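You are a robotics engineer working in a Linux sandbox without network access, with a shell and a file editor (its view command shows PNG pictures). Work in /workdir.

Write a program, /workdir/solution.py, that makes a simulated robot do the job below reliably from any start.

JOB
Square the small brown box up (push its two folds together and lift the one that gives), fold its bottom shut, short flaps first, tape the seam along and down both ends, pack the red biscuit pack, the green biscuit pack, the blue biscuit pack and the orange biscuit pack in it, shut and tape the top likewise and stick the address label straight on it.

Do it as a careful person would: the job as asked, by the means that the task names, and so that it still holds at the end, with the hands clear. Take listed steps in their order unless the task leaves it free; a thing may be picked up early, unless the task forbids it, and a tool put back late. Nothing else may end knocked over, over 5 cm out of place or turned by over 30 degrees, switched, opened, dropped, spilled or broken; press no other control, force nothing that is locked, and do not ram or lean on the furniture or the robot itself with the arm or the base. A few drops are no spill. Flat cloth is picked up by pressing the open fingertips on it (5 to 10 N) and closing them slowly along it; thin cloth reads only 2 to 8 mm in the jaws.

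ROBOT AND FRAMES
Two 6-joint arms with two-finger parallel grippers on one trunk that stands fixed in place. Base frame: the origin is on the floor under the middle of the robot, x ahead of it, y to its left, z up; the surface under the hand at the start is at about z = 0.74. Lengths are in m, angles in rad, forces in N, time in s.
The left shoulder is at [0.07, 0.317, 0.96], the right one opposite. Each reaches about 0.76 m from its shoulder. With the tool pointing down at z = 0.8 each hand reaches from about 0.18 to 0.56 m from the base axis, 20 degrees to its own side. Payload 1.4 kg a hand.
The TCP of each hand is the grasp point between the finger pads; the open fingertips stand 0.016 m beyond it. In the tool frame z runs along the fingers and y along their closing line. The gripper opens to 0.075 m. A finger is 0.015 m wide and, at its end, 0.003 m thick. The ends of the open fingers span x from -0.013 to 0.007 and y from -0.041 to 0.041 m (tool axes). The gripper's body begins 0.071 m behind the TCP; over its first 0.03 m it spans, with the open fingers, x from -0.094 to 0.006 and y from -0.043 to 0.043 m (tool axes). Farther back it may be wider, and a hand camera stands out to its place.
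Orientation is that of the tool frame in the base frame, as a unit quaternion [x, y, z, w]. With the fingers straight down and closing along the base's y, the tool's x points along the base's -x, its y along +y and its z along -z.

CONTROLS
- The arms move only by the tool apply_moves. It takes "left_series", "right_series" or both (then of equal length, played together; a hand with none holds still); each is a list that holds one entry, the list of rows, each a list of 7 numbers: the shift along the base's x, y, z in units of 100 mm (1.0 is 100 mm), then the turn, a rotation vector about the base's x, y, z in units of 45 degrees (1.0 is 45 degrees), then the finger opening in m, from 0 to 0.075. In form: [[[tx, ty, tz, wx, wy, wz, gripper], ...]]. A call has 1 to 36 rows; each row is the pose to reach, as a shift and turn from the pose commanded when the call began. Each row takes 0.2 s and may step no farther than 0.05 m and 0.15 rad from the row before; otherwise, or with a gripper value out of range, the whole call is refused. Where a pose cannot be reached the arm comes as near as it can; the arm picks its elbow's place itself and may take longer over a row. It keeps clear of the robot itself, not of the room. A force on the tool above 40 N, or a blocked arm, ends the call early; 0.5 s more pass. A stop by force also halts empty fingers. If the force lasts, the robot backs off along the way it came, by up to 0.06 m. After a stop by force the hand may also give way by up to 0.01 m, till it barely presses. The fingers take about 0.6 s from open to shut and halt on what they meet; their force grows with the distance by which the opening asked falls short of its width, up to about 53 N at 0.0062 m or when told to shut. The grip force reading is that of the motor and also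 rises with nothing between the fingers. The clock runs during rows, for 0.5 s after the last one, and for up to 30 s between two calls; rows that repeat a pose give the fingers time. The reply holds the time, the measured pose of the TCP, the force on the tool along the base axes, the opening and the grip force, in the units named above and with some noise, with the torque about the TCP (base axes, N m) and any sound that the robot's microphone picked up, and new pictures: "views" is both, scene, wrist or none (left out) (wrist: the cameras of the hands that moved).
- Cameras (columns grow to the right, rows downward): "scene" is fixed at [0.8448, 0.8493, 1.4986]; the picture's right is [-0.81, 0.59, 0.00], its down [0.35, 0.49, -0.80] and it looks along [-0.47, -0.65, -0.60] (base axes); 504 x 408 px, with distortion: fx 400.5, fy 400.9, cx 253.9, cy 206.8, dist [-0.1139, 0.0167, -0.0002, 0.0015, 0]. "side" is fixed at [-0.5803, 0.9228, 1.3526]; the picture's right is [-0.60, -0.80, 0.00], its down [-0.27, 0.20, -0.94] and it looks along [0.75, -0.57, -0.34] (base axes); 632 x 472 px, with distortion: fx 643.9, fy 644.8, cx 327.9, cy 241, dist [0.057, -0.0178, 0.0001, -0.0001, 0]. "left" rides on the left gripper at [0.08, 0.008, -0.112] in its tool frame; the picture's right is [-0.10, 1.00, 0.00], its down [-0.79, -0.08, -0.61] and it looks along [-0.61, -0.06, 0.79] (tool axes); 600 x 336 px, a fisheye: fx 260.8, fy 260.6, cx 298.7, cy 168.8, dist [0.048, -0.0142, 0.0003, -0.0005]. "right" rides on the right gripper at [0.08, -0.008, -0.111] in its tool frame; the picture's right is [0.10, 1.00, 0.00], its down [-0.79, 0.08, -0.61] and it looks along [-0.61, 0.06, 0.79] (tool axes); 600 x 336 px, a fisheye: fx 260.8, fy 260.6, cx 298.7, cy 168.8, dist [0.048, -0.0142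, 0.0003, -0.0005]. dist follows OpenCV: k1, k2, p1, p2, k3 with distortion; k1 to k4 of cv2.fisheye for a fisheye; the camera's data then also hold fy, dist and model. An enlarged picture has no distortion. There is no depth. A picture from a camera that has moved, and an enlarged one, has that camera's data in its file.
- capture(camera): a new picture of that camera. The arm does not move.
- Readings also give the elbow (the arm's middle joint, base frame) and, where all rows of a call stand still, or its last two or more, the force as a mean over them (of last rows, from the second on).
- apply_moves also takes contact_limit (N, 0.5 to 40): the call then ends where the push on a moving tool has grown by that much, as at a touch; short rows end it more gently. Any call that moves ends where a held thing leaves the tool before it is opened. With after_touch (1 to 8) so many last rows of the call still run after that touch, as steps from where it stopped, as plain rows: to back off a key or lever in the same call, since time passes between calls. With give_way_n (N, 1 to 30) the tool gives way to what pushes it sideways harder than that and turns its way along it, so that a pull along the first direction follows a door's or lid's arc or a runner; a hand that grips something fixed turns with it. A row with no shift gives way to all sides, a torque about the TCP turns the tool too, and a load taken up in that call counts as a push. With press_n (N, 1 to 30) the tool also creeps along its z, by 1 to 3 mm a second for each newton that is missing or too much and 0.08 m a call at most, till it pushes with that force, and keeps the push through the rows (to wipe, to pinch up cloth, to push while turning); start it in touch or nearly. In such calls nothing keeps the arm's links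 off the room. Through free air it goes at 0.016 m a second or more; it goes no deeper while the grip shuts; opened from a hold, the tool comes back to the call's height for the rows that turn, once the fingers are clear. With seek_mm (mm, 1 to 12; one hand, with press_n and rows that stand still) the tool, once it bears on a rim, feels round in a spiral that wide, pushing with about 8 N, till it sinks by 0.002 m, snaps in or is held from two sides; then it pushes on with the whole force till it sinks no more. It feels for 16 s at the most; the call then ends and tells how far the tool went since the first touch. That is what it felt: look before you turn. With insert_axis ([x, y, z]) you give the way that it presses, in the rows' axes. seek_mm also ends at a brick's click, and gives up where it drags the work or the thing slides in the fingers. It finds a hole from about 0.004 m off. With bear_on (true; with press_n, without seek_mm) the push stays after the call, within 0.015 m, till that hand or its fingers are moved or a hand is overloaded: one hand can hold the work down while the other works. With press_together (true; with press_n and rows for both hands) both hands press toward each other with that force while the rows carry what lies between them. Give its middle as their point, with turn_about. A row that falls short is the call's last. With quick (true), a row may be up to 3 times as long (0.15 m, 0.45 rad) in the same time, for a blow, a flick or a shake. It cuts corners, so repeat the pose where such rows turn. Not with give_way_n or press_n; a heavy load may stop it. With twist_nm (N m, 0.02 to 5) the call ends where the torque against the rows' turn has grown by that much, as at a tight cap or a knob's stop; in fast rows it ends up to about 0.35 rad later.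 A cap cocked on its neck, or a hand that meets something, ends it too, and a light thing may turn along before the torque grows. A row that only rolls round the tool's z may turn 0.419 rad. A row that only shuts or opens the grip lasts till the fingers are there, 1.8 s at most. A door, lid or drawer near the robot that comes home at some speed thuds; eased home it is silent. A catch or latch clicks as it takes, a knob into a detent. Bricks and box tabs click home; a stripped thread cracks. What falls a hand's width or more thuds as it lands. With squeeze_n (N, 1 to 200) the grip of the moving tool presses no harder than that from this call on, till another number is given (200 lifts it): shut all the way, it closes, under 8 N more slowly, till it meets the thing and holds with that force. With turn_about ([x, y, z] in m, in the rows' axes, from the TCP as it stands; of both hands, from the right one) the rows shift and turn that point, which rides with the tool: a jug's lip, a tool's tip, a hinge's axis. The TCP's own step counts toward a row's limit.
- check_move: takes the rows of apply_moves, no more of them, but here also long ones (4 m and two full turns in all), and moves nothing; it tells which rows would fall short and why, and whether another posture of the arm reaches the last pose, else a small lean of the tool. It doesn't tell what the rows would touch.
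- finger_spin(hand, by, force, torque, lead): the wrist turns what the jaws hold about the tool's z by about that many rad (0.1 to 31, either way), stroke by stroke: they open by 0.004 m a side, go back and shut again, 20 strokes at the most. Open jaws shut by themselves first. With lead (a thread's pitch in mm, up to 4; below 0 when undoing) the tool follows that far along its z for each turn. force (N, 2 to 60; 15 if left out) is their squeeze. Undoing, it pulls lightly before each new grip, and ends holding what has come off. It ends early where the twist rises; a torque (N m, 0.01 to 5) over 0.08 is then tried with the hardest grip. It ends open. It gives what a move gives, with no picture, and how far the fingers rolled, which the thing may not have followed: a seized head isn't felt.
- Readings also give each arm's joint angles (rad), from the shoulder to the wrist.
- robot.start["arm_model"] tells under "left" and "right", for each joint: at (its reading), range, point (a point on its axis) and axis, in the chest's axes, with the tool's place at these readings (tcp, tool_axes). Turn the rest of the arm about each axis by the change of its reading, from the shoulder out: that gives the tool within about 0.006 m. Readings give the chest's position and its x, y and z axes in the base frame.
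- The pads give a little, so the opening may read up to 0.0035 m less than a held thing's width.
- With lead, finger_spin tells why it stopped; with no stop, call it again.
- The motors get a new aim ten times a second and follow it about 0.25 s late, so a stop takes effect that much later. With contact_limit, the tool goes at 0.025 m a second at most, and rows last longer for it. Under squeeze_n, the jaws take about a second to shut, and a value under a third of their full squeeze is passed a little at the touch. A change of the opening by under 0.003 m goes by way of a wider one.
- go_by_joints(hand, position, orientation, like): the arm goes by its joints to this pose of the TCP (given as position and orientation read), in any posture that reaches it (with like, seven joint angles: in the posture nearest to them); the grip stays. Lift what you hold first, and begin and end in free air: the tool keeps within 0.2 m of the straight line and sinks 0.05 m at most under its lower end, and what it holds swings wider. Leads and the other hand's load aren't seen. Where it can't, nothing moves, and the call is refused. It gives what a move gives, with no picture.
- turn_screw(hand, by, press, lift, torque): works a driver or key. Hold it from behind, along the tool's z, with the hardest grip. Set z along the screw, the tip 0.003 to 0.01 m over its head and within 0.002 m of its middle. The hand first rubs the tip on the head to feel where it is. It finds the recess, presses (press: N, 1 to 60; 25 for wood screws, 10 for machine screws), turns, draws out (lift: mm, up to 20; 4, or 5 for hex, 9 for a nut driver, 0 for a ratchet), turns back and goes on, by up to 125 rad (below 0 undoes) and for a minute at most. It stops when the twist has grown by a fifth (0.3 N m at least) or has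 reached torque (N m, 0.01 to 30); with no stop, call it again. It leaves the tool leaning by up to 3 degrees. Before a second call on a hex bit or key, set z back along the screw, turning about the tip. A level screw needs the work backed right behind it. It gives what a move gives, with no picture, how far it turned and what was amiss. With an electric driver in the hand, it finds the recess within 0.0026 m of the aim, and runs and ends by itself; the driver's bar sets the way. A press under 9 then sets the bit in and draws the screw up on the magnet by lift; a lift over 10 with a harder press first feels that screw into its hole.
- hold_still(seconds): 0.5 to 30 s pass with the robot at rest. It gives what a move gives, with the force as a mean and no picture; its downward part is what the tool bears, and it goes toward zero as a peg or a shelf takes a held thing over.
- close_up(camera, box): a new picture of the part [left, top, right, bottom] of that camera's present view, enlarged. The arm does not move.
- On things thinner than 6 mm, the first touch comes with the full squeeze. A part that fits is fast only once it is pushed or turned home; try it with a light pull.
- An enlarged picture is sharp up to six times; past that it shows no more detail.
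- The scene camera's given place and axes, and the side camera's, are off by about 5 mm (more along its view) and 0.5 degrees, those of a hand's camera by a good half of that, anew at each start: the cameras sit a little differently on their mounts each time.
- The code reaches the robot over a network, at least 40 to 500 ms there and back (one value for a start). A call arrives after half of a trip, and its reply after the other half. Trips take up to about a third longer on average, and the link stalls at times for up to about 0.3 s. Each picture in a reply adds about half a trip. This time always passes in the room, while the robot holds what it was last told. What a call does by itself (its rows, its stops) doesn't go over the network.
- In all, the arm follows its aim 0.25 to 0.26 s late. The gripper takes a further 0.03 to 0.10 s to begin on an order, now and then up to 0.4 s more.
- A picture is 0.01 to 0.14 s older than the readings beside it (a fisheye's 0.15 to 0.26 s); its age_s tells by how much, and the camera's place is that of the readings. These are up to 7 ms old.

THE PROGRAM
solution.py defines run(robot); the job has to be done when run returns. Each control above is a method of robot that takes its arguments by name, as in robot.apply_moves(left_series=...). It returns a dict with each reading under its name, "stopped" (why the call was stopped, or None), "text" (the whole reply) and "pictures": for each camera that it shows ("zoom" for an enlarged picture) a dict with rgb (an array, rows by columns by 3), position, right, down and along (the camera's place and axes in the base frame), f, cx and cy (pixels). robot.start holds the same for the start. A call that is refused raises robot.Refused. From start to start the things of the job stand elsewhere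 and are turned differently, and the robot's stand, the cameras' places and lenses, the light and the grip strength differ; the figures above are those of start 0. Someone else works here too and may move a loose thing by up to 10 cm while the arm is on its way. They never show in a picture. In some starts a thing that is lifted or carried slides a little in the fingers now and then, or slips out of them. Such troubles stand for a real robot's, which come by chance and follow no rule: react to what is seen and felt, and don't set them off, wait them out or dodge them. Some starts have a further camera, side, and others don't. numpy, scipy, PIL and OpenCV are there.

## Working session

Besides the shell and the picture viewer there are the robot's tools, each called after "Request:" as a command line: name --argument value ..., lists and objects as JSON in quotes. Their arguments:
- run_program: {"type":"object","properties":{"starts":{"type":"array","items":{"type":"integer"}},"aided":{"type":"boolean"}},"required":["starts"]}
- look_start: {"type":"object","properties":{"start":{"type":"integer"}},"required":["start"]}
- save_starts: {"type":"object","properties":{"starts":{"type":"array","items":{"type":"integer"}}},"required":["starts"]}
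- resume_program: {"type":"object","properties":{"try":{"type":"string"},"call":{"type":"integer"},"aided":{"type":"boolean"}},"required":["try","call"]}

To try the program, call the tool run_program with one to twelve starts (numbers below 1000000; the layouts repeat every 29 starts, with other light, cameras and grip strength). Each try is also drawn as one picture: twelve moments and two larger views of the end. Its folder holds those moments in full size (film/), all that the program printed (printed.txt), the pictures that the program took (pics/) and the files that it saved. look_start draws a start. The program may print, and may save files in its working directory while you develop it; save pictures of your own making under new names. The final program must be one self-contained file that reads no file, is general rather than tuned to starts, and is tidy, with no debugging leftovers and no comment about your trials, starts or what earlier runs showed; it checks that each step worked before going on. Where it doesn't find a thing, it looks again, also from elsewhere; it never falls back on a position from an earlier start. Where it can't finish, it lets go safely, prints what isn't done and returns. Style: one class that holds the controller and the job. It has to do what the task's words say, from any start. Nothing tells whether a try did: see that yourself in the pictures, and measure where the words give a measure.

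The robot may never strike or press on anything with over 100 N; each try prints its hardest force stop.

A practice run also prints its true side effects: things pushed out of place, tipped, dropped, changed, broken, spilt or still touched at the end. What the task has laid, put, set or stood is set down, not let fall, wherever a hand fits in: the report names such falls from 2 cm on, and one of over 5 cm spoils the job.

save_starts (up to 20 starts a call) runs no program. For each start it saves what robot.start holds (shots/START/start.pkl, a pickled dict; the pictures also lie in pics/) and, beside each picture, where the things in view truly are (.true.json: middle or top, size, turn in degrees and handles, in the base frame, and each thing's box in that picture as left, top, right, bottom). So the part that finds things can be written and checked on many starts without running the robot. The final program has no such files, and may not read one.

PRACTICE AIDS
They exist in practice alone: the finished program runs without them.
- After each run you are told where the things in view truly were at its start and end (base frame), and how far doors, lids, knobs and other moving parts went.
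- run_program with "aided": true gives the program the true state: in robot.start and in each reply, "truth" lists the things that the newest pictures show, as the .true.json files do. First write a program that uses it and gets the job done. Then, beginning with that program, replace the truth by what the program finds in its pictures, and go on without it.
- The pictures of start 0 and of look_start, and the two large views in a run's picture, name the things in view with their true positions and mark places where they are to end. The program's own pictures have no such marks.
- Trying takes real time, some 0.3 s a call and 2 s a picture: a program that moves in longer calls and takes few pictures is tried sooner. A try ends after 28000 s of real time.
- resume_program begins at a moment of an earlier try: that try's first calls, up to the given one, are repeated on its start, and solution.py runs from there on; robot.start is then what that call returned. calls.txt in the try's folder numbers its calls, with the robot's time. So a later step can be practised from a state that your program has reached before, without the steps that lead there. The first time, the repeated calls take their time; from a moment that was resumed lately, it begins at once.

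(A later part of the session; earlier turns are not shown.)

```bash
cd /workdir && ls && wc -l src/*.py && cat src/10_base.py
```

```text
__pycache__
body.py
build.sh
cal0.pkl
cal0.py
cal2.pkl
clr.py
design.pkl
dev.py
ds.py
ed.py
err.pkl
full.sh
hand.py
jfit.py
job.py
kin.py
l.sh
lay.py
lib.py
mock.py
mont.py
mv.py
old
packer.py
packopt.py
pics
reach.py
reach2.py
refit.py
res.sh
runs
shots
show.py
sm.py
solution.py
src
st.py
start0
stroke045.py
t_arch.py
t_cal.py
t_cal2.py
t_design.py
t_err.py
t_find.py
t_fing.py
t_gun.py
t_reg.py
t_reg2.py
t_room.py
t_shorts.py
t_slide.py
t_table.py
tr.py
v.sh
vis.py
  335 src/10_base.py
   55 src/20_vision.py
   85 src/25_shapes.py
  130 src/30_fit.py
  154 src/35_find.py
  105 src/40_start.py
  182 src/50_box.py
  172 src/60_flaps.py
  228 src/70_tape.py
  229 src/80_pack.py
   72 src/90_run.py
 1747 total
"""Square up the small brown box, tape its bottom, pack it, tape its top and label it.

Lengths are in m and forces in N. Angles are in degrees, joint angles in rad.
A hand's way is a list of (position, axes, opening, force); a None or a missing entry keeps its value.
"""
import re
from contextlib import suppress
from functools import lru_cache, partial
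from itertools import product
from types import SimpleNamespace

import cv2
import numpy as np
from scipy.ndimage import map_coordinates
from scipy.spatial.transform import Rotation

EX, EY, UP = np.eye(3)
FLAT = np.array([1.0, 1.0, 0.0])
ZERO = np.zeros(3)
DEG = np.pi / 180
SHARES = np.linspace(0, 1, 7)


def rot(vector):
    return cv2.Rodrigues(np.asarray(vector, float) * DEG)[0]


def rx(angle):
    return rot(angle * EX)


def ry(angle):
    return rot(angle * EY)


def rz(angle):
    return rot(angle * UP)


def turn_of(axes):
    return Rotation.from_matrix(axes).as_rotvec() / DEG


def sin(angle):
    return np.sin(angle * DEG)


def cos(angle):
    return np.cos(angle * DEG)


def norm(vector):
    return np.linalg.norm(vector, axis=-1)


def unit(vector):
    return vector / (norm(vector)[..., None] + 1e-12)


def heading(vector):
    return np.arctan2(vector[1], vector[0]) / DEG


def wrap(angle, period=360):
    return (angle + period / 2) % period - period / 2


def aim(yaw=0.0, tilt=0.0):
    """Tool axes with the fingers down, tilted towards the heading yaw."""
    return rz(yaw) @ ry(180 - tilt)


def inward(arm, tilt, forward=0.0):
    """Tool axes with the fingers down, tilted towards the other hand and then forward."""
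    return ry(-forward) @ rx(-arm.side * tilt) @ aim()


def by_tip(axes, tip, y=0.0, z=0.016):
    """The tool pose that puts its point (0, y, z) at tip."""
    return tip - y * axes[:, 1] - z * axes[:, 2], axes


class Packer:
    """The controller and the job. A step that cannot be done raises RuntimeError."""

    # The arms: joint ranges, stiffness (N m / rad) and the lag that friction causes.
    LOW = np.array([-2.583, -1.536, 0.33, -1.536, 0.035, -2.059])
    HIGH = np.array([3.019, 2.059, 3.054, 1.536, 3.107, 2.059])
    STIFFNESS = np.array([80.0, 80.0, 80.0, 10.0, 10.0, 10.0])
    LAG = np.array([0.35, 1.12, 1.15, 1.35, 1.0, 1.05]) * DEG
    HAND = np.array([[0.044, 0, 0.1664], [0.0455, 0, 0.1645]])  # wrist to TCP, as read and as seen
    PLAY = np.array([0.17, 0.08, 0.06, 0.14, 0.25, 0.25])

    CALIBRATION = [(-10, -10, 130, 35, 65, -25), (-10, 35, 100, 75, 30, 5), (40, 50, 40, 75, 85, -95),
                   (60, 20, 115, 55, 145, -75), (85, 30, 85, 65, 140, 105)]

    TABLE = 0.74
    CARD, FLAP, SLOT = 0.0035, 0.075, 0.004
    ROLLER = np.array([0.2345, -0.0345, 0])  # in the gun's frame: x along the handle, z towards the hub
    NOISE = 3.0  # px, of one edge point
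    SURE = 0.55  # the share of its edges by which a thing counts as seen
    ON_TABLE = (0.008, 0.008, 0.0005, 3, 0.2, 0.2)
    LOOSE = (0.008, 0.008, 0.004, 3, 2, 2)
    IN_HAND = (0.004, 0.004, 0.004, 3, 3, 3)
    PACKS = {"red": (8, 12), "green": (110, 45), "blue": (218, 35), "orange": (30, 8)}  # hue and its leeway
    STATES = {"flat": dict(lying=-1, rack=-88), "flat, turned": dict(lying=-1, rack=-88, turn=180),
              "tube": dict(lying=-1, rack=-12), "standing": dict(rack=-8), "upright": dict(lower=90),
              "shut": dict(upper=[90] * 4), "lying": dict(lying=1, upper=[90] * 4)}
    SHAPES = {
        **dict.fromkeys(PACKS, [((0, 0, 0), (0.05, 0.098, 0.038))]),
        "pack board": [((0, 0, 0), (0.2, 0.28, 0.008))],
        "tape board": [((0, 0, 0), (0.34, 0.3, 0.008))],
        "label": [((0, 0, 0), (0.114, 0.076, 0.0001))],
        "feeder": [((0, 0, 0), (0.114, 0.076, 0.0001)), ((0.03, 0, -0.038), (0.108, 0.118, 0.073))],
        "gun": [((0.007, 0, 0), (0.122, 0.02, 0.031)), ((0.131, 0.028, 0), (0.104, 0.048)),
                ((0.131, 0.028, 0), (0.073, 0.05)), (ROLLER, (0.024, 0.052)),
                ((0, 0, -0.028), ((0.06, 0.043), (0.06, -0.011), (0.238, -0.032), (0.241, -0.025), (0.163, 0.043), 0.002))],
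    }

    def __init__(self, robot):
        self.robot = robot
        self.reply = robot.start
        self.random = np.random.default_rng(0)
        self.lenses = dict(robot.start["pictures"])
        self.fixed = [name for name in ("scene", "side") if name in self.lenses]
        self.left, self.right = self.arms = [
            SimpleNamespace(name=name, side=side, aim=(None, None, 0.075, ZERO), load=None, lever=ZERO)
            for name, side in (("left", 1), ("right", -1))]
        self.known, self.slots, self.doubt = {}, {}, np.zeros((0, 0))
        self.things, self.shapes, self.contents = {}, dict(self.SHAPES), {}
        self.heard, self.retaken, self.gun_home = [], [], None
        for arm in self.arms:
            self.assume(arm.name + " joints", [0, 0.4, 0.1, 0.7, 0, 0], [0.9, 0.7, 0.7, 2.2, 2.2, 3.2])
            self.assume(arm.name + " foot", [0.003, -0.001, 0, 0, -0.6, 0], [0.009, 0.003, 0.003, 0.3, 0.5, 0.1])
            self.assume(arm.name + " play", np.zeros(6), self.PLAY)
            self.assume(arm.name, [0, 0.001, -0.001, 0, 0, 0], [0.002, 0.002, 0.003] + [0.2] * 3)
            self.adopt(arm)
        for name in self.fixed:
            self.assume(name, np.zeros(6), [0.004, 0.004, 0.008] + [0.35] * 3)

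    def assume(self, name, mean, spread):
        """Set what is believed of a thing or an error, and forget what was seen of it."""
        if name not in self.slots:
            self.slots[name] = len(self.doubt) + np.arange(len(mean))
            self.doubt = np.pad(self.doubt, (0, len(mean)))
        slots = self.slots[name]
        self.known[name] = np.array(mean, float)
        self.doubt[slots], self.doubt[:, slots] = 0, 0
        self.doubt[slots, slots] = np.square(spread)

    # ------------------------------------------------------------------ arm model

    def forward(self, arm, q, known=None):
        """TCP, tool axes and the places of shoulder, elbow and wrist joints; with known errors, the true ones."""
        q, foot, swing = q / DEG, np.array([0.06, 0.3 * arm.side, 0.96]), np.eye(3)
        if known:
            q = q + known[arm.name + " joints"] + known[arm.name + " play"]
            foot, swing = foot + known[arm.name + " foot"][:3], rot(known[arm.name + " foot"][3:])
        swing = swing @ rz(-arm.side * q[0])
        shoulder = foot + 0.02 * swing[:, 0]
        elbow = shoulder + swing @ ry(q[1]) @ [0, 0, 0.264]
        wrist = elbow + swing @ ry(q[1] + q[2]) @ [-0.06, 0, 0.245]
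        pitch = swing @ ry(q[1] + q[2] + q[3] - 90)
        knuckle = wrist + 0.0739 * pitch[:, 0]
        axes = pitch @ rz(arm.side * (q[4] - 90)) @ rx(-arm.side * q[5]) @ ry(90)
        return knuckle + axes @ self.HAND[1 if known else 0], axes, (shoulder, elbow, wrist, knuckle)

    def inverse(self, arm, p, axes):
        """The joint readings at which the tool truly has this pose, and how far they stay inside their ranges."""
        foot = self.known[arm.name + " foot"]
        w = (p - axes @ self.HAND[1] - [0.06, 0.3 * arm.side, 0.96] - foot[:3]) @ rot(foot[3:])
        local = rz(-heading(w)) @ rot(-foot[3:]) @ axes
        yaw = np.arcsin(np.clip(local[1, 2], -1, 1))
        pitch = np.arctan2(-local[2, 2], local[0, 2])
        rest = (ry(pitch / DEG) @ rz(yaw / DEG)).T @ local
        out, high = norm(w[:2]) - 0.02 - 0.0739 * np.cos(pitch), w[2] + 0.0739 * np.sin(pitch)
        upper, lower, span = 0.264, 0.25224, np.hypot(out, high)
        bend = np.arccos(np.clip((span ** 2 - upper ** 2 - lower ** 2) / (2 * upper * lower), -1, 1))
        lift = np.arctan2(out, high) - np.arctan2(lower * np.sin(bend), upper + lower * np.cos(bend))
        bend += 0.24017
        q = np.array([-arm.side * heading(w) * DEG, lift, bend, pitch + np.pi / 2 - lift - bend,
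                      np.pi / 2 + arm.side * yaw, -arm.side * np.arctan2(rest[1, 0], -rest[2, 0])])
        q -= (self.known[arm.name + " joints"] + self.known[arm.name + " play"]) * DEG
        return q, min((q - self.LOW).min(), (self.HIGH - q).min())

    def torques(self, arm, q, force, lever):
        """Joint torques that push with force at the point lever (tool axes)."""
        p, axes, (shoulder, elbow, wrist, knuckle) = self.forward(arm, q)
        across = rz(-arm.side * q[0] / DEG)[:, 1]
        spin = np.array([-arm.side * UP, across, across, across,
                         arm.side * np.cross(unit(knuckle - wrist), across), -arm.side * axes[:, 2]])
        pivots = np.array([[0.06, 0.3 * arm.side, 0.96], shoulder, elbow, wrist, knuckle, knuckle])
        return (spin * np.cross(p + axes @ lever - pivots, force)).sum(1)

    def joints(self, arm):
        return np.delete(self.reply[arm.name + "_joint angles"], 2)

    def pose(self, arm):
        """Where the tool is, by the readings and the errors that the cameras found."""
        return self.forward(arm, self.joints(arm), self.known)[:2]

    def reading(self, arm):
        return (np.array(self.reply[arm.name + "_position"]),
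                Rotation.from_quat(self.reply[arm.name + "_orientation"]).as_matrix())

    def width(self, arm):
        return self.reply[arm.name + "_width"]

    def body(self, arm, q, width):
        """The arm and its hand as balls (x, y, z, radius)."""
        p, axes, (shoulder, elbow, wrist, knuckle) = self.forward(arm, q, self.known)
        hand = [np.linspace((-0.044, 0, -0.115, 0.032), (-0.044, 0, -0.166, 0.034), 4),
                np.linspace((0, 0, -0.118, 0.007), (0.07, 0, -0.118, 0.007), 7),
                np.linspace((-0.008, -0.032, -0.064, 0.01), (-0.008, 0.032, -0.064, 0.01), 7)]
        hand += [np.linspace((-0.008, y, -0.084, 0.014), (-0.081, y, -0.084, 0.014), 6)
                 for y in (-0.03, -0.01, 0.01, 0.03)]
        hand += [np.linspace((0.003, s * (width / 2 + 0.002), 0.013, 0.003),
                             (x, s * (width / 2 + 0.011), -0.055, 0.011), 12)
                 for s in (-1, 1) for x in (-0.003, -0.02, -0.037, -0.055, -0.085)]
        hand = np.vstack(hand + [(0.087, 0, -0.118, 0.018)])
        hand[:, :3] = p + hand[:, :3] @ axes.T
        across = rz(-arm.side * q[0] / DEG)[:, 1]
        crook = elbow + 0.05 * np.cross(unit(wrist - elbow), across)
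        motor = knuckle + 0.06 * np.cross(unit(knuckle - wrist), across)
        links = [np.linspace((*a, 0.043), (*b, 0.038), n) for a, b, n in
                 ((shoulder, elbow, 12), (crook, wrist, 12), (wrist, knuckle, 3), (knuckle, motor, 3))]
        return np.vstack([hand] + links)

    # ------------------------------------------------------------------ moving

    def call(self, control, **arguments):
        reply = getattr(self.robot, control)(**arguments)
        if "left_position" in reply:
            self.reply = reply
        self.heard += re.findall(r"\b(?:rip|snap)\b", reply["text"])
        return reply

    def adopt(self, arm):
        """After a stop the robot's command is the measured pose."""
        arm.sent = self.reading(arm)
        arm.course = self.joints(arm)
        arm.trend = np.zeros(6)
        arm.aim = (*self.pose(arm), arm.aim[2], ZERO)

    def sync(self, arm, p, axes):
        """Go by joints, after which the robot's command is known."""
        q = self.inverse(arm, p, axes)[0]
        sent = self.forward(arm, q)[:2]
        self.call("go_by_joints", hand=arm.name, position=sent[0].tolist(),
                  orientation=Rotation.from_matrix(sent[1]).as_quat().tolist())
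        arm.sent, arm.course, arm.trend = sent, q, np.zeros(6)
        arm.aim = (p, axes, arm.aim[2], ZERO)

    @staticmethod
    def blend(a, b, share):
        return (a[0] + share * (b[0] - a[0]), rot(share * turn_of(b[1] @ a[1].T)) @ a[1],
                *(u + share * (v - u) for u, v in zip(a[2:], b[2:])))

    def refine(self, legs, step, turn):
        """Cut the legs (one list of the hands' waypoints for each moment) into short rows."""
        rows = []
        for before, after in zip(legs, legs[1:]):
            need = max(max(norm(b[0] - a[0]) / step, norm(turn_of(b[1] @ a[1].T)) / turn,
                           *(norm(v - u) / 3 for u, v in zip(a[3:], b[3:]))) for a, b in zip(before, after))
            count = max(1, int(np.ceil(need - 1e-6)))
            rows += [[self.blend(a, b, (i + 1) / count) for a, b in zip(before, after)] for i in range(count)]
        return rows

    def command(self, arm, p, axes, grip, force):
        """The pose to command so that the soft joints reach p and axes and push with force."""
        q = self.inverse(arm, *self.easy(arm, p, axes, 0.02))[0]
        torque = self.torques(arm, q, force, arm.lever)
        if arm.load:
            torque += self.torques(arm, q, arm.load[0] * UP, arm.load[1])
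        arm.trend = np.clip(arm.trend + (q - arm.course) / (0.15 * DEG), -1, 1)
        arm.course = q
        q = np.clip(q + self.LAG * arm.trend + torque / self.STIFFNESS, self.LOW + 0.01, self.HIGH - 0.01)
        return (*self.forward(arm, q)[:2], grip)

    def move(self, left=None, right=None, step=0.025, turn=4.6, hold=0, **options):
        """Play the hands' ways together."""
        arms, ways = zip(*[(arm, way if isinstance(way, list) else [way])
                           for arm, way in zip(self.arms, (left, right)) if way is not None])
        legs = [[arm.aim for arm in arms]]
        for i in range(max(map(len, ways))):
            legs.append([tuple(old if new is None else new
                               for old, new in zip(last, (*way[min(i, len(way) - 1)], *[None] * 4)))
                         for last, way in zip(legs[-1], ways)])
        path = self.refine(legs, step, turn)
        rows = [[self.command(arm, *point) for arm, point in zip(arms, row)] for row in path + path[-1:] * hold]
        rows = self.refine([[(*arm.sent, arm.aim[2]) for arm in arms]] + rows, 0.048, 8.3)
        for arm, point in zip(arms, legs[-1]):
            arm.aim = point
        while rows:
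            series = np.array([[[*(p - arm.sent[0]) * 10, *turn_of(axes @ arm.sent[1].T) / 45, np.clip(grip, 0, 0.075)]
                                for arm, (p, axes, grip) in zip(arms, row)] for row in rows[:36]])
            count = int(np.argmax(np.append(norm(series[..., 3:6]).max(1) > 3.6, True)))
            reply = self.call("apply_moves", **options,
                              **{arm.name + "_series": [series[:count, i].tolist()] for i, arm in enumerate(arms)})
            for arm, point in zip(arms, rows[count - 1]):
                arm.sent = point[:2]
            rows = rows[count:]
            if reply["stopped"] or "out of reach" in reply["text"]:
                for arm in self.arms if reply["stopped"] else arms:
                    self.adopt(arm)
                raise RuntimeError(reply["stopped"] or "a pose is out of reach")

    def go(self, arm, *way, **options):
        """Move one hand along its waypoints."""
        self.move(**{arm.name: list(way)}, **options)

    def both(self, ways, arms=None, **options):
        """Move both hands, or these; ways(arm) gives each one's waypoints."""
        self.move(**{arm.name: ways(arm) for arm in arms or self.arms}, **options)

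    def swing(self, arm, p, axes, grip=None, arch=0.0, **options):
        """Move one hand in a straight line in joint space, raised midway by that share of the distance."""
        a, b = self.inverse(arm, *arm.aim[:2])[0], self.inverse(arm, p, axes)[0]
        rise, way = min(arch * norm((p - arm.aim[0]) * FLAT), 0.07) * UP, []
        for share in SHARES[1:]:
            p, axes = self.forward(arm, a + share * (b - a), self.known)[:2]
            way.append((p + rise * sin(180 * share), axes, grip, ZERO))
        self.go(arm, *way, **{"turn": 7.5, "step": 0.04, **options})

    def easy(self, arm, p, axes, margin=0.05):
        """The pose, leaned as far as the ranges of elbow and wrist need."""
        for _ in range(14):
            q = self.inverse(arm, p, axes)[0]
            outward = max((self.LOW[2] - q[2]) / 4 + margin, q[3] - self.HIGH[3] + margin, 0) / DEG
            lean = outward or min(q[3] - self.LOW[3] - margin, 0) / DEG
            if abs(lean) < 0.1:
                break
            axes = rot(-np.clip(0.6 * lean, -3, 3) * rz(-arm.side * q[0] / DEG)[:, 1]) @ axes
        return p, axes
```

```bash
cd /workdir && cat src/50_box.py src/60_flaps.py
```

```text
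    # ------------------------------------------------------------------ squaring and turning the box

    def drag(self, top, shifts, turn, tilt, forward, depth, push, skew=0.0, alone=False):
        """Move the box through these shifts with a fingertip of each hand on its top, or with the left one alone."""
        def way(arm, share, height, force=0):
            spoke = rz(skew + turn * (share - 0.5)) @ EY * 0.088 * arm.side * (not alone)
            axes = rz(turn * (share - 0.5) * (0.5 if forward else 1)) @ inward(arm, tilt, forward)
            along = unit(shifts[-1] + np.cross(turn * DEG * UP, spoke))
            tip = top + shifts[round(share * (len(shifts) - 1))] + spoke + height * UP
            return *by_tip(axes, tip), 0, force * (push[0] * along - push[1] * UP)

        move = partial(self.both, arms=[self.left] * alone)
        move(lambda arm: way(arm, 0, 0.04))
        move(lambda arm: way(arm, 0, -depth), step=0.012)
        move(lambda arm: [way(arm, share, -depth, 1) for share in SHARES], step=0.012, turn=2.9)
        move(lambda arm: way(arm, 1, 0.05))

    def free_place(self, middle, yaw):
        """The place beside middle at which the blank, so turned, keeps clear of the boards."""
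        rim = self.prism((0.246, 0.372, 0.0))[0][0] @ rz(yaw).T + 0.744 * UP
        return max((middle + shift * EY for shift in np.arange(-0.06, 0.061, 0.003)), key=lambda place: min(
            self.room(np.pad(rim + place, ((0, 0), (0, 1))), "box"), 0.012) - 0.1 * norm(place - middle))

    def slide(self):
        """Bring the flat blank between the boards, with the fold that gives to the right."""
        right, left = self.corridor
        goal = self.free_place(np.array([max(self.known["tape board"][0] - 0.1, 0.355),
                                         right + 0.186 + np.clip((left - right - 0.372) / 2 + 0.005, 0.04, 0.055), 0]), 0)
        for _ in range(10):
            self.come_to("box", ("scene", "left", "right"), lambda: self.both(lambda arm: (
                *by_tip(inward(arm, 15), self.known["box"][:3] + [-0.03, 0.11 * arm.side, 0.09]), 0)))
            middle, yaw = self.known["box"][:3] * FLAT, wrap(self.known["box"][3])
            if abs(yaw) < 4 and norm(goal - middle) < 0.012:
                return
            alone = bool(norm(middle - [0.06, -0.3, 0]) > 0.63)  # beyond the right hand's reach
            if alone:
                self.swing(self.right, *self.watch(self.right))
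            turn = 0 if alone else -np.clip(yaw, -50, 50)
            shifts = [ZERO] + [self.free_place(middle + share * (goal - middle), yaw + share * turn) - middle
                               for share in SHARES[1:]]
            self.drag(middle + 0.752 * UP, shifts, turn, 15, 0, 0.008, (3, 1 + 2 * alone), alone=alone)
            self.expect_box(middle + shifts[-1], yaw + turn, -1, -88)
        raise RuntimeError("the blank does not slide into place")

    def square(self):
        """Push the folds together, lift the one that gives, and fold it past square so that it stays there."""
        self.slide()
        left, right, yaw = self.left, self.right, self.known["box"][3]
        frame = rz(yaw)
        out, middle = -frame[:, 1], self.known["box"][:3] * FLAT + self.TABLE * UP
        stop, stop_axes = by_tip(frame @ inward(left, 25), middle - 0.199 * out)
        cradle, axes = by_tip(frame @ inward(right, 15), middle + 0.196 * out + 0.011 * UP, -0.0075)
        self.move((stop + 0.05 * UP, stop_axes, 0), (cradle + 0.05 * UP, axes, 0.015))
        self.move([(stop + 0.015 * UP,), (stop - 0.008 * UP,)], [(cradle + 0.015 * UP,), (cradle - 0.016 * UP,)],
                  step=0.008)
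        self.go(right, (right.aim[0] - 0.03 * out,), step=0.008)
        for arm, force in ((left, 3 * out - 5 * UP), (right, -5 * out - 3 * UP)):
            arm.aim = (self.pose(arm)[0], *arm.aim[1:3], force)
            arm.course = self.inverse(arm, *arm.aim[:2])[0]
        self.move((None, None, None, 10 * out - 6 * UP), (None, None, None, -10 * out - 3 * UP), hold=1)
        stop, pivot = self.pose(left)[0], self.pose(right)[0] - 0.15 * out - 0.005 * UP
        self.go(right, (right.aim[0] + 0.025 * UP, frame @ inward(right, 28), None, -10 * out), step=0.006)
        for force in (15, 19, 22, 25, 28):
            self.move((None, None, None, force * out - 6 * UP), (None, None, None, -force * out), hold=1)
            if self.opened((stop + pivot + 0.15 * out) / 2, yaw):
                break
        else:
            self.move((None, None, None, 8 * out - 6 * UP), (pivot + 0.15 * out, None, None, -8 * out), step=0.006)
            raise RuntimeError("the fold does not give")

        def fold(angle, force):
            tilt = np.interp(angle, [20, 45, 88, 150], [24, 25, 40, 50])
            return pivot + 0.15 * (cos(angle) * out + sin(angle) * UP), frame @ inward(right, tilt), None, force

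        steps = [(20, 10, 0), (30, 6, 0), (45, 3.5, 0.5), (60, 2.5, 1.5), (75, 2, 3), (88, 2, 4)]
        self.move([(None, None, None, min(push, 4) * out - 4 * UP) for _, push, _ in steps],
                  [fold(angle, -push * out - down * UP) for angle, push, down in steps], step=0.01)
        # The wall leans far out in the next fold, so the tube is first pushed away from the packs.
        shift = 0.06 * out
        self.go(left, (stop + 0.008 * UP, None, None, 3 * out), step=0.004)
        self.move((stop + 0.008 * UP + shift,), (right.aim[0] + shift, None, None, -2 * out - 3 * UP), step=0.008)
        stop, pivot = stop + shift, pivot + shift
        self.go(left, (stop + 0.03 * UP - 0.008 * out, None, None, ZERO), (stop - 0.03 * out + 0.1 * UP,),
                (stop - 0.17 * out + 0.17 * UP,), step=0.015)
        over = 148
        self.go(right, *[fold(angle, -(over - angle) / 30 * (out + UP) - 2.5 * UP) for angle in np.linspace(88, over, 8)],
                step=0.012, hold=2)
        self.go(right, *[fold(angle, -2 * UP) for angle in np.linspace(over, 88, 8)], step=0.012)
        top = right.aim[0]
        self.go(right, (top + 0.02 * UP + 0.01 * out, None, None, ZERO), (top + 0.04 * UP + 0.08 * out,), step=0.012)
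        self.expect_box(pivot - 0.11 * out, yaw, -1, -6)
        self.see("box")
        if abs(self.known["box"][6]) > 26:
            raise RuntimeError("the box does not stay square")

    def opened(self, middle, yaw):
        """Whether the pushed blank's layers have parted."""
        self.expect("box", [*middle[:2], 0.758], yaw, ry(-90), (0.004, 0.004, 0.004, 1, 1, 2),
                    [-84] + [0] * 8, [4] + [0.5] * 8)
        return self.glance("box") and self.known["box"][6] > -83

    def tip(self, lying, x, ahead, low=0.0, skew=0.0, **state):
        """Pinch both ends off centre and lift, so that the side facing the robot turns up."""
        def way(arm, point, yaw, forward, gap, force=0.0, lift=0.0):
            axes = rz(arm.side * max(arm.side * yaw, -3)) @ inward(arm, 55, forward)
            out = arm.side * rz(yaw)[:, 1]
            point = point - arm.side * skew * rz(yaw) @ ry((50 - forward) * 90 / 55) @ UP
            return *by_tip(axes, point + (0.1135 + gap) * out, -0.003 * arm.side), 0, lift * UP - force * out

        def pinch():
            return self.known["box"][:3] - ahead * rz(self.known["box"][3])[:, 0] - low * UP, self.known["box"][3]

        self.come_to("box", ("scene", "left", "right"), lambda: self.both(
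            lambda arm: way(arm, pinch()[0] + 0.1 * UP, pinch()[1], 20, 0.05)))
        (start, yaw), middle, rack = pinch(), *self.known["box"][[2, 6]]
        self.expect_box((x + low, self.spot[1]), 0, lying, rack / 2, **state)
        end = np.array([x, self.spot[1], self.known["box"][2] + ahead])
        height = self.TABLE + np.hypot(end[2] - self.TABLE, middle - self.TABLE) + 0.015
        up = (start + rz(yaw)[:, 0] * (x - start[0])) * FLAT + height * UP
        self.both(lambda arm: way(arm, start, yaw, 50, 0.025), hold=2)
        self.both(lambda arm: [way(arm, start, yaw, 50, -0.003, force) for force in (0, 3)], step=0.006)
        self.both(lambda arm: [way(arm, start + (up - start) * [share, share, sin(90 * share)], yaw, 50 - 55 * share,
                                   -0.003, 3, 0.5) for share in (0.25, 0.5, 0.75, 1)], step=0.01, hold=2)
        self.both(lambda arm: [way(arm, up + share * (end - up) * FLAT, yaw * (1 - share), -5, -0.003, 3, 0.5)
                               for share in (0.33, 0.67, 1)], step=0.008, turn=2.3, hold=2)
        self.both(lambda arm: [way(arm, end, 0, -5, gap, force) for gap, force in ((-0.003, 3), (-0.003, 0), (0.04, 0))],
                  step=0.008)
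        self.see("box")

    def stand_up(self):
        """Stand the lying tube on its top flaps. The right hand pinches higher, which keeps the tube square."""
        for _ in range(3):
            middle, (yaw, _, _, rack) = self.known["box"][:3], self.known["box"][3:7]
            shift = np.clip(middle, [0.345, self.spot[1] - 0.08, 0], [0.46, self.spot[1] + 0.1, 1]) - middle
            if abs(yaw) < 10 and norm(shift) < 0.008:
                break
            shift += 0.01 * unit(shift)
            top = middle + (0.075 * cos(rack) + self.CARD) * UP + 0.075 * sin(rack) * rz(yaw)[:, 1]
            self.drag(top, np.outer(SHARES, 1.2 * shift), -1.2 * yaw, 25, 20, 0.002, (1, 1.5))
            self.expect_box(middle + shift, 0, -1, rack, doubt=2.5)
            self.see("box")
        self.tip(0, 0.43, 0.03, skew=0.009)

    def swivel(self, middle, yaw, shift, turn):
        """Turn the box by pushing its long walls at opposite ends. With no turn, shift it clamped between the hands."""
        def way(arm, share, gap, up=0.0, force=0.0):
            frame = rz(yaw + share * turn)
            tip = middle + share * shift + arm.side * frame @ [0.081 + gap, 0.08 * np.sign(turn), 0] + (0.02 + up) * UP
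            axes = rz((yaw + share * turn - 90) / 2) @ inward(arm, 32, 20)
            return *by_tip(axes, tip), 0, -force * arm.side * frame[:, 0]

        self.both(lambda arm: way(arm, 0, 0.02, 0.08))
        self.both(lambda arm: [way(arm, 0, 0.02), way(arm, 0, 0)], step=0.015)
        self.both(lambda arm: [way(arm, share, 0, 0, 1.5 if turn else 4) for share in np.linspace(0, 1, 5)],
                  step=0.008, hold=1)
        self.both(lambda arm: [way(arm, 1, 0.02), way(arm, 1, 0.02, 0.1)])

    def turn_box(self, goal, near=0.03):
        """Bring the standing box to that yaw, and that near to its spot."""
        upper = np.minimum(self.known["box"][7:11], 89)
        for _ in range(5):
            middle, yaw = self.known["box"][:3], self.known["box"][3]
            shift, turn = (self.spot - middle) * FLAT, wrap(goal - yaw)
            if abs(turn) < 7 and norm(shift) < near:
                return
            if self.lower or min(upper) < 75:
                self.swivel(middle, yaw, shift, turn * (abs(turn) >= 7))
            else:
                more = np.clip(1.2 * turn + 6 * np.sign(turn), -70, 70)
                self.drag(middle + 0.05 * UP, np.outer(SHARES, shift), more, 25, 20, 0.002, (1, 1.5),
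                          max(0, yaw + more / 2 - 35))
            self.see_flaps(upper, [1] * 4, True, middle + 0.8 * shift, yaw + 0.85 * np.clip(turn, -60, 60), 2.5)
        raise RuntimeError("the box does not turn")

    def lay_down(self):
        self.turn_box(0)
        self.tip(1, 0.43, 0.055, 0.015, upper=[90] * 4, loose=[1] * 4)

    def set_upright(self):
        self.tip(0, 0.4, 0.05, lower=90)
        self.swing(self.right, *self.watch(self.right))

    # ------------------------------------------------------------------ shutting the flaps

    def take_frame(self):
        """The middle of the standing box's rim, and its axes: x away from the robot, y along the seam."""
        self.rim, self.frame = self.known["box"][:3] + 0.048 * UP, rz(self.known["box"][3])

    def at_short(self, arm, angle, force=0.0):
        """A fingertip on the outside of a short flap."""
        out = arm.side * self.frame[:, 1]
        along, normal = UP * cos(angle) - out * sin(angle), out * cos(angle) + UP * sin(angle)
        axes = self.frame @ inward(arm, np.interp(angle, [0, 90, 140], [50, 25, 5]), 8 * (arm.side < 0))
        tip = self.rim - self.CARD * UP + 0.11 * out - 0.025 * self.frame[:, 0] + 0.045 * along + 0.006 * normal
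        return *by_tip(axes, tip), 0, -force * normal

    def at_far(self, angle, grip=0.0, force=ZERO, radius=0.05, y=0.086):
        """The left hand's pinch on the side of the far long flap."""
        flap = self.frame @ ry(-angle)
        tip = self.rim + self.frame @ [0.075, y, 0] + flap @ [self.CARD / 2, 0, radius]
        return *by_tip(flap @ aim(-90, 69), tip, 0, 0.008), grip, force

    def at_near(self, angle, force=0.0, up=0.0):
        """The right fingertips on the outside of the near long flap."""
        flap = self.frame @ ry(angle)
        tip = self.rim + self.frame @ [-0.075, 0, up] + flap @ [-self.CARD - 0.002 * cos(angle), 0, 0.06]
        return *by_tip(self.frame @ aim(30, np.interp(angle, [0, 90], [60, 50])), tip), 0, force * flap[:, 0]

    def astride(self, angle, force=0.0, up=0.0, y=0.04, tilt=55):
        """The open left hand with one finger on the far long flap and, once that is flat, one on the near."""
        flap = self.frame @ ry(-angle)
        tip = self.rim + self.frame @ [0.0765, y, up] + flap @ [self.CARD, 0, 0.055]
        return *by_tip(self.frame @ aim(-90, tilt), tip, 0.024), 0.045, -force * flap[:, 0]

    def see_flaps(self, upper, loose, wide=False, at=None, yaw=None, doubt=1.0):
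        """Look at the standing box, whose upper flaps should be at these angles."""
        if at is None:
            at, yaw = self.rim, heading(self.frame[:, 0])
        self.expect_box(at, yaw, 0, self.known["box"][6] / 2, upper, self.lower, loose, doubt)
        found = self.see("box") if wide else self.glance("box")
        self.take_frame()
        return found

    def fold_shorts(self):
        """Fold both short flaps well past flat, so that they spring back less."""
        def ready():
            self.take_frame()
            self.both(lambda arm: (*self.easy(arm, self.at_short(arm, -25)[0] + 0.06 * UP, self.at_short(arm, -25)[1]), 0))

        self.lower, self.taped = 90 if self.known["box"][2] < 0.82 else 0, False
        self.come_to("box", ("scene", "left", "right"), ready)
        if self.tow_back():
            self.come_to("box", ("scene", "left", "right"), ready)
        self.take_frame()
        over = 130 if self.lower else 135
        self.both(lambda arm: self.at_short(arm, -25))
        if any(norm(self.pose(arm)[0] - arm.aim[0]) > 0.035 for arm in self.arms):
            raise RuntimeError("a hand does not get behind its short flap")
        self.both(lambda arm: [self.at_short(arm, angle, 1.5) for angle in np.linspace(-25, over, 15)], step=0.008, hold=2)
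        self.both(lambda arm: [self.at_short(arm, angle) for angle in np.linspace(over, 60, 8)], step=0.008)
        side = self.frame[:, 1]
        self.move((self.left.aim[0] + 0.08 * UP + 0.07 * side, self.frame @ inward(self.left, 50, 20)),
                  (self.right.aim[0] + 0.08 * UP - 0.02 * side, self.frame @ inward(self.right, 45, 15)))
        self.see_flaps((0, 67, 0, 67), (3, 8, 3, 8), True)
        if min(self.known["box"][[8, 10]]) < 45:
            raise RuntimeError("the short flaps do not stay folded")

    def tow(self, x, yaw, upper, loose):
        """Move and turn the box by its pinched far flap, and once more by as much as it lags."""
        goal = end = np.array([x, self.spot[1] - 0.01, yaw])
        start = np.array([*self.rim[:2], heading(self.frame[:, 0])])
        for _ in range(2):
            way = []
            for x, y, yaw in np.linspace(start, end, 5):
                self.rim, self.frame = np.array([x, y, self.rim[2]]), rz(yaw)
                way.append(self.at_far(upper[0]))
            self.go(self.left, *way, step=0.012, turn=3.4)
            self.see_flaps(upper, loose)
            lag = goal - [*self.rim[:2], heading(self.frame[:, 0])]
            if lag[2] < 3.5:
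                return
            start, end = end, end + np.clip(lag, [-0.015, -0.015, 0], [0.015, 0.015, 10])

    def tow_back(self):
        """Tow the open box back if it stands far from its spot. Gives whether it did."""
        self.take_frame()
        if norm((self.rim - self.spot) * FLAT) < 0.065 and abs(wrap(self.known["box"][3])) < 15:
            return False
        upper = self.known["box"][7:11]
        self.stand_back()
        self.pinch_far(upper[0])
        self.tow(0.41, 0, upper, [3] * 4)
        self.go(self.left, *[self.at_far(upper[0], 0.045)] * 3, self.at_far(upper[0], 0.045, radius=0.07, y=0.145),
                step=0.01)
        self.stand_back()
        self.see_flaps(upper, [4] * 4, True)
        return True

    def review_flaps(self):
        """Look for the standing box anew, with its upper flaps anywhere."""
        self.review(*[dict(upper=upper, lower=self.lower, loose=[8] * 4) for upper in (
            (0, 0, 0, 0), (0, 30, 0, 30), (0, 62, 0, 62), (30, 80, 0, 80), (30, 86, 50, 86), (50, 88, 50, 88), [89] * 4)])

    def pinch_far(self, angle):
        left = self.left
        self.move([self.at_far(max(angle, 15), 0.045, radius=0.09, y=0.155), self.at_far(angle, 0.045, radius=0.07, y=0.145)],
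                  (self.rim + [-0.06, -0.2, 0.12], aim(10, 30)))
        self.go(left, self.at_far(angle, 0.045), step=0.01)
        self.go(left, self.at_far(angle), hold=4, squeeze_n=30)
        if not 0.001 < self.width(left) < 0.008:
            raise RuntimeError("missed the far flap")

    def fold_far(self):
        """Fold the pinched far flap halfway, while the right hand keeps both short flaps down."""
        left, right = self.arms
        self.tow(0.41, 28, (0, 67, 0, 67), (3, 8, 3, 8))
        p, axes = by_tip(self.frame @ aim(-85, -33.5), self.rim + self.frame @ [-0.025, 0.055, 0])
        above = [(p + 0.06 * UP, rot(-6 * self.frame[:, 1]) @ axes, 0, ZERO),
                 (p + 0.11 * UP - 0.01 * self.frame[:, 0], rot(-18 * self.frame[:, 1]) @ axes, 0)]
        self.go(right, *above[::-1])
        self.go(right, (p - 0.006 * UP, axes, 0, -2 * UP), step=0.01)
        self.go(left, *[self.at_far(angle, 0, -3 * UP) for angle in (0, 15, 30, 43)], step=0.008, turn=3.4)
        self.go(right, *above, (self.rim + [-0.02, -0.17, 0.13], aim(60, 50)), step=0.015)

    def fold_near(self, begun):
        """Push the near flap flat from the angle begun, against the pinched far flap, and let that go."""
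        left, right = self.arms
        self.go(left, *[self.at_far(angle, 0, -3 * UP) for angle in (50, 55)], step=0.008, turn=3.4)
        self.tow(0.44, self.taping_yaw, (55, 87, begun, 87), (6, 4, 3, 4))
        away, angles = self.frame[:, 0], [angle for angle in (0, 10, 20, 30, 45, 60, 75, 90) if angle > begun - 10]
        self.go(right, self.at_near(begun - 25, up=0.04), self.at_near(begun - 20), step=0.015)
        self.move([self.at_far(np.interp(angle, [35, 60], [55, 50]), 0, -3 * UP - 5 * cos(angle) * (angle > 0) * away)
                   for angle in angles],
                  [self.at_near(angle, 6 * (angle > 0)) for angle in angles], step=0.008)
        self.go(right, (None, None, None, -9 * UP))
        self.go(left, self.at_far(50), self.at_far(40), *[self.at_far(38, 0.03)] * 3,
                self.at_far(38, 0.03, radius=0.08, y=0.14), step=0.01)

    def flatten_far(self, begun):
        """Push the far flap flat from the angle begun, and take the near one over from the right hand."""
        left, right = self.arms
        self.go(left, self.astride(begun - 7, up=0.05, y=0.1), step=0.012)
        self.see_flaps((begun, 90, 88, 90), (8, 2, 4, 2))
        if self.known["box"][9] < 78:
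            raise RuntimeError("the near flap is not down")
        self.go(left, self.astride(begun - 7, up=0.04), self.astride(begun - 7), step=0.012)
        steps = (36, 1), (48, 2), (60, 3.5), (75, 5), (90, 6), (90, 11)
        self.go(left, *[self.astride(*step) for step in steps if step[0] > begun], step=0.008)
        self.go(right, (right.aim[0] + 0.04 * UP - 0.03 * self.frame[:, 0], None, None, ZERO),
                (self.rim + [-0.02, -0.22, 0.08], aim(60, 45)))

    def fold_longs(self):
        """Fold the long flaps over the short ones, and end with the left hand holding both down."""
        far, _, near, _ = self.known["box"][7:11]
        if near > 40:
            self.turn_box(self.taping_yaw + 3)
            self.swing(self.right, *self.watch(self.right))
        if min(far, near) > 75:
            self.swing(self.left, *self.astride(90, up=0.05, tilt=28)[:3])
        elif near > 40:
            self.go(self.right, (self.rim + [-0.02, -0.17, 0.13], aim(60, 50), 0), self.at_near(near - 20, up=0.04))
            self.go(self.right, self.at_near(near - 15), *[self.at_near(angle, angle / 15) for angle in (60, 75, 90)],
                    self.at_near(90, 9), step=0.008)
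            self.flatten_far(far)
        else:
            self.pinch_far(far)
            if near < 15:
                self.fold_far()
            self.fold_near(0 if near < 15 else near)
            self.flatten_far(32)
        self.go(self.left, self.astride(90, 11, tilt=28), self.astride(90, 20, tilt=28))
        if not self.see_flaps([88] * 4, (4, 2, 4, 2)) or min(self.known["box"][[7, 9]]) < 80:
            raise RuntimeError("the long flaps are not flat")
```

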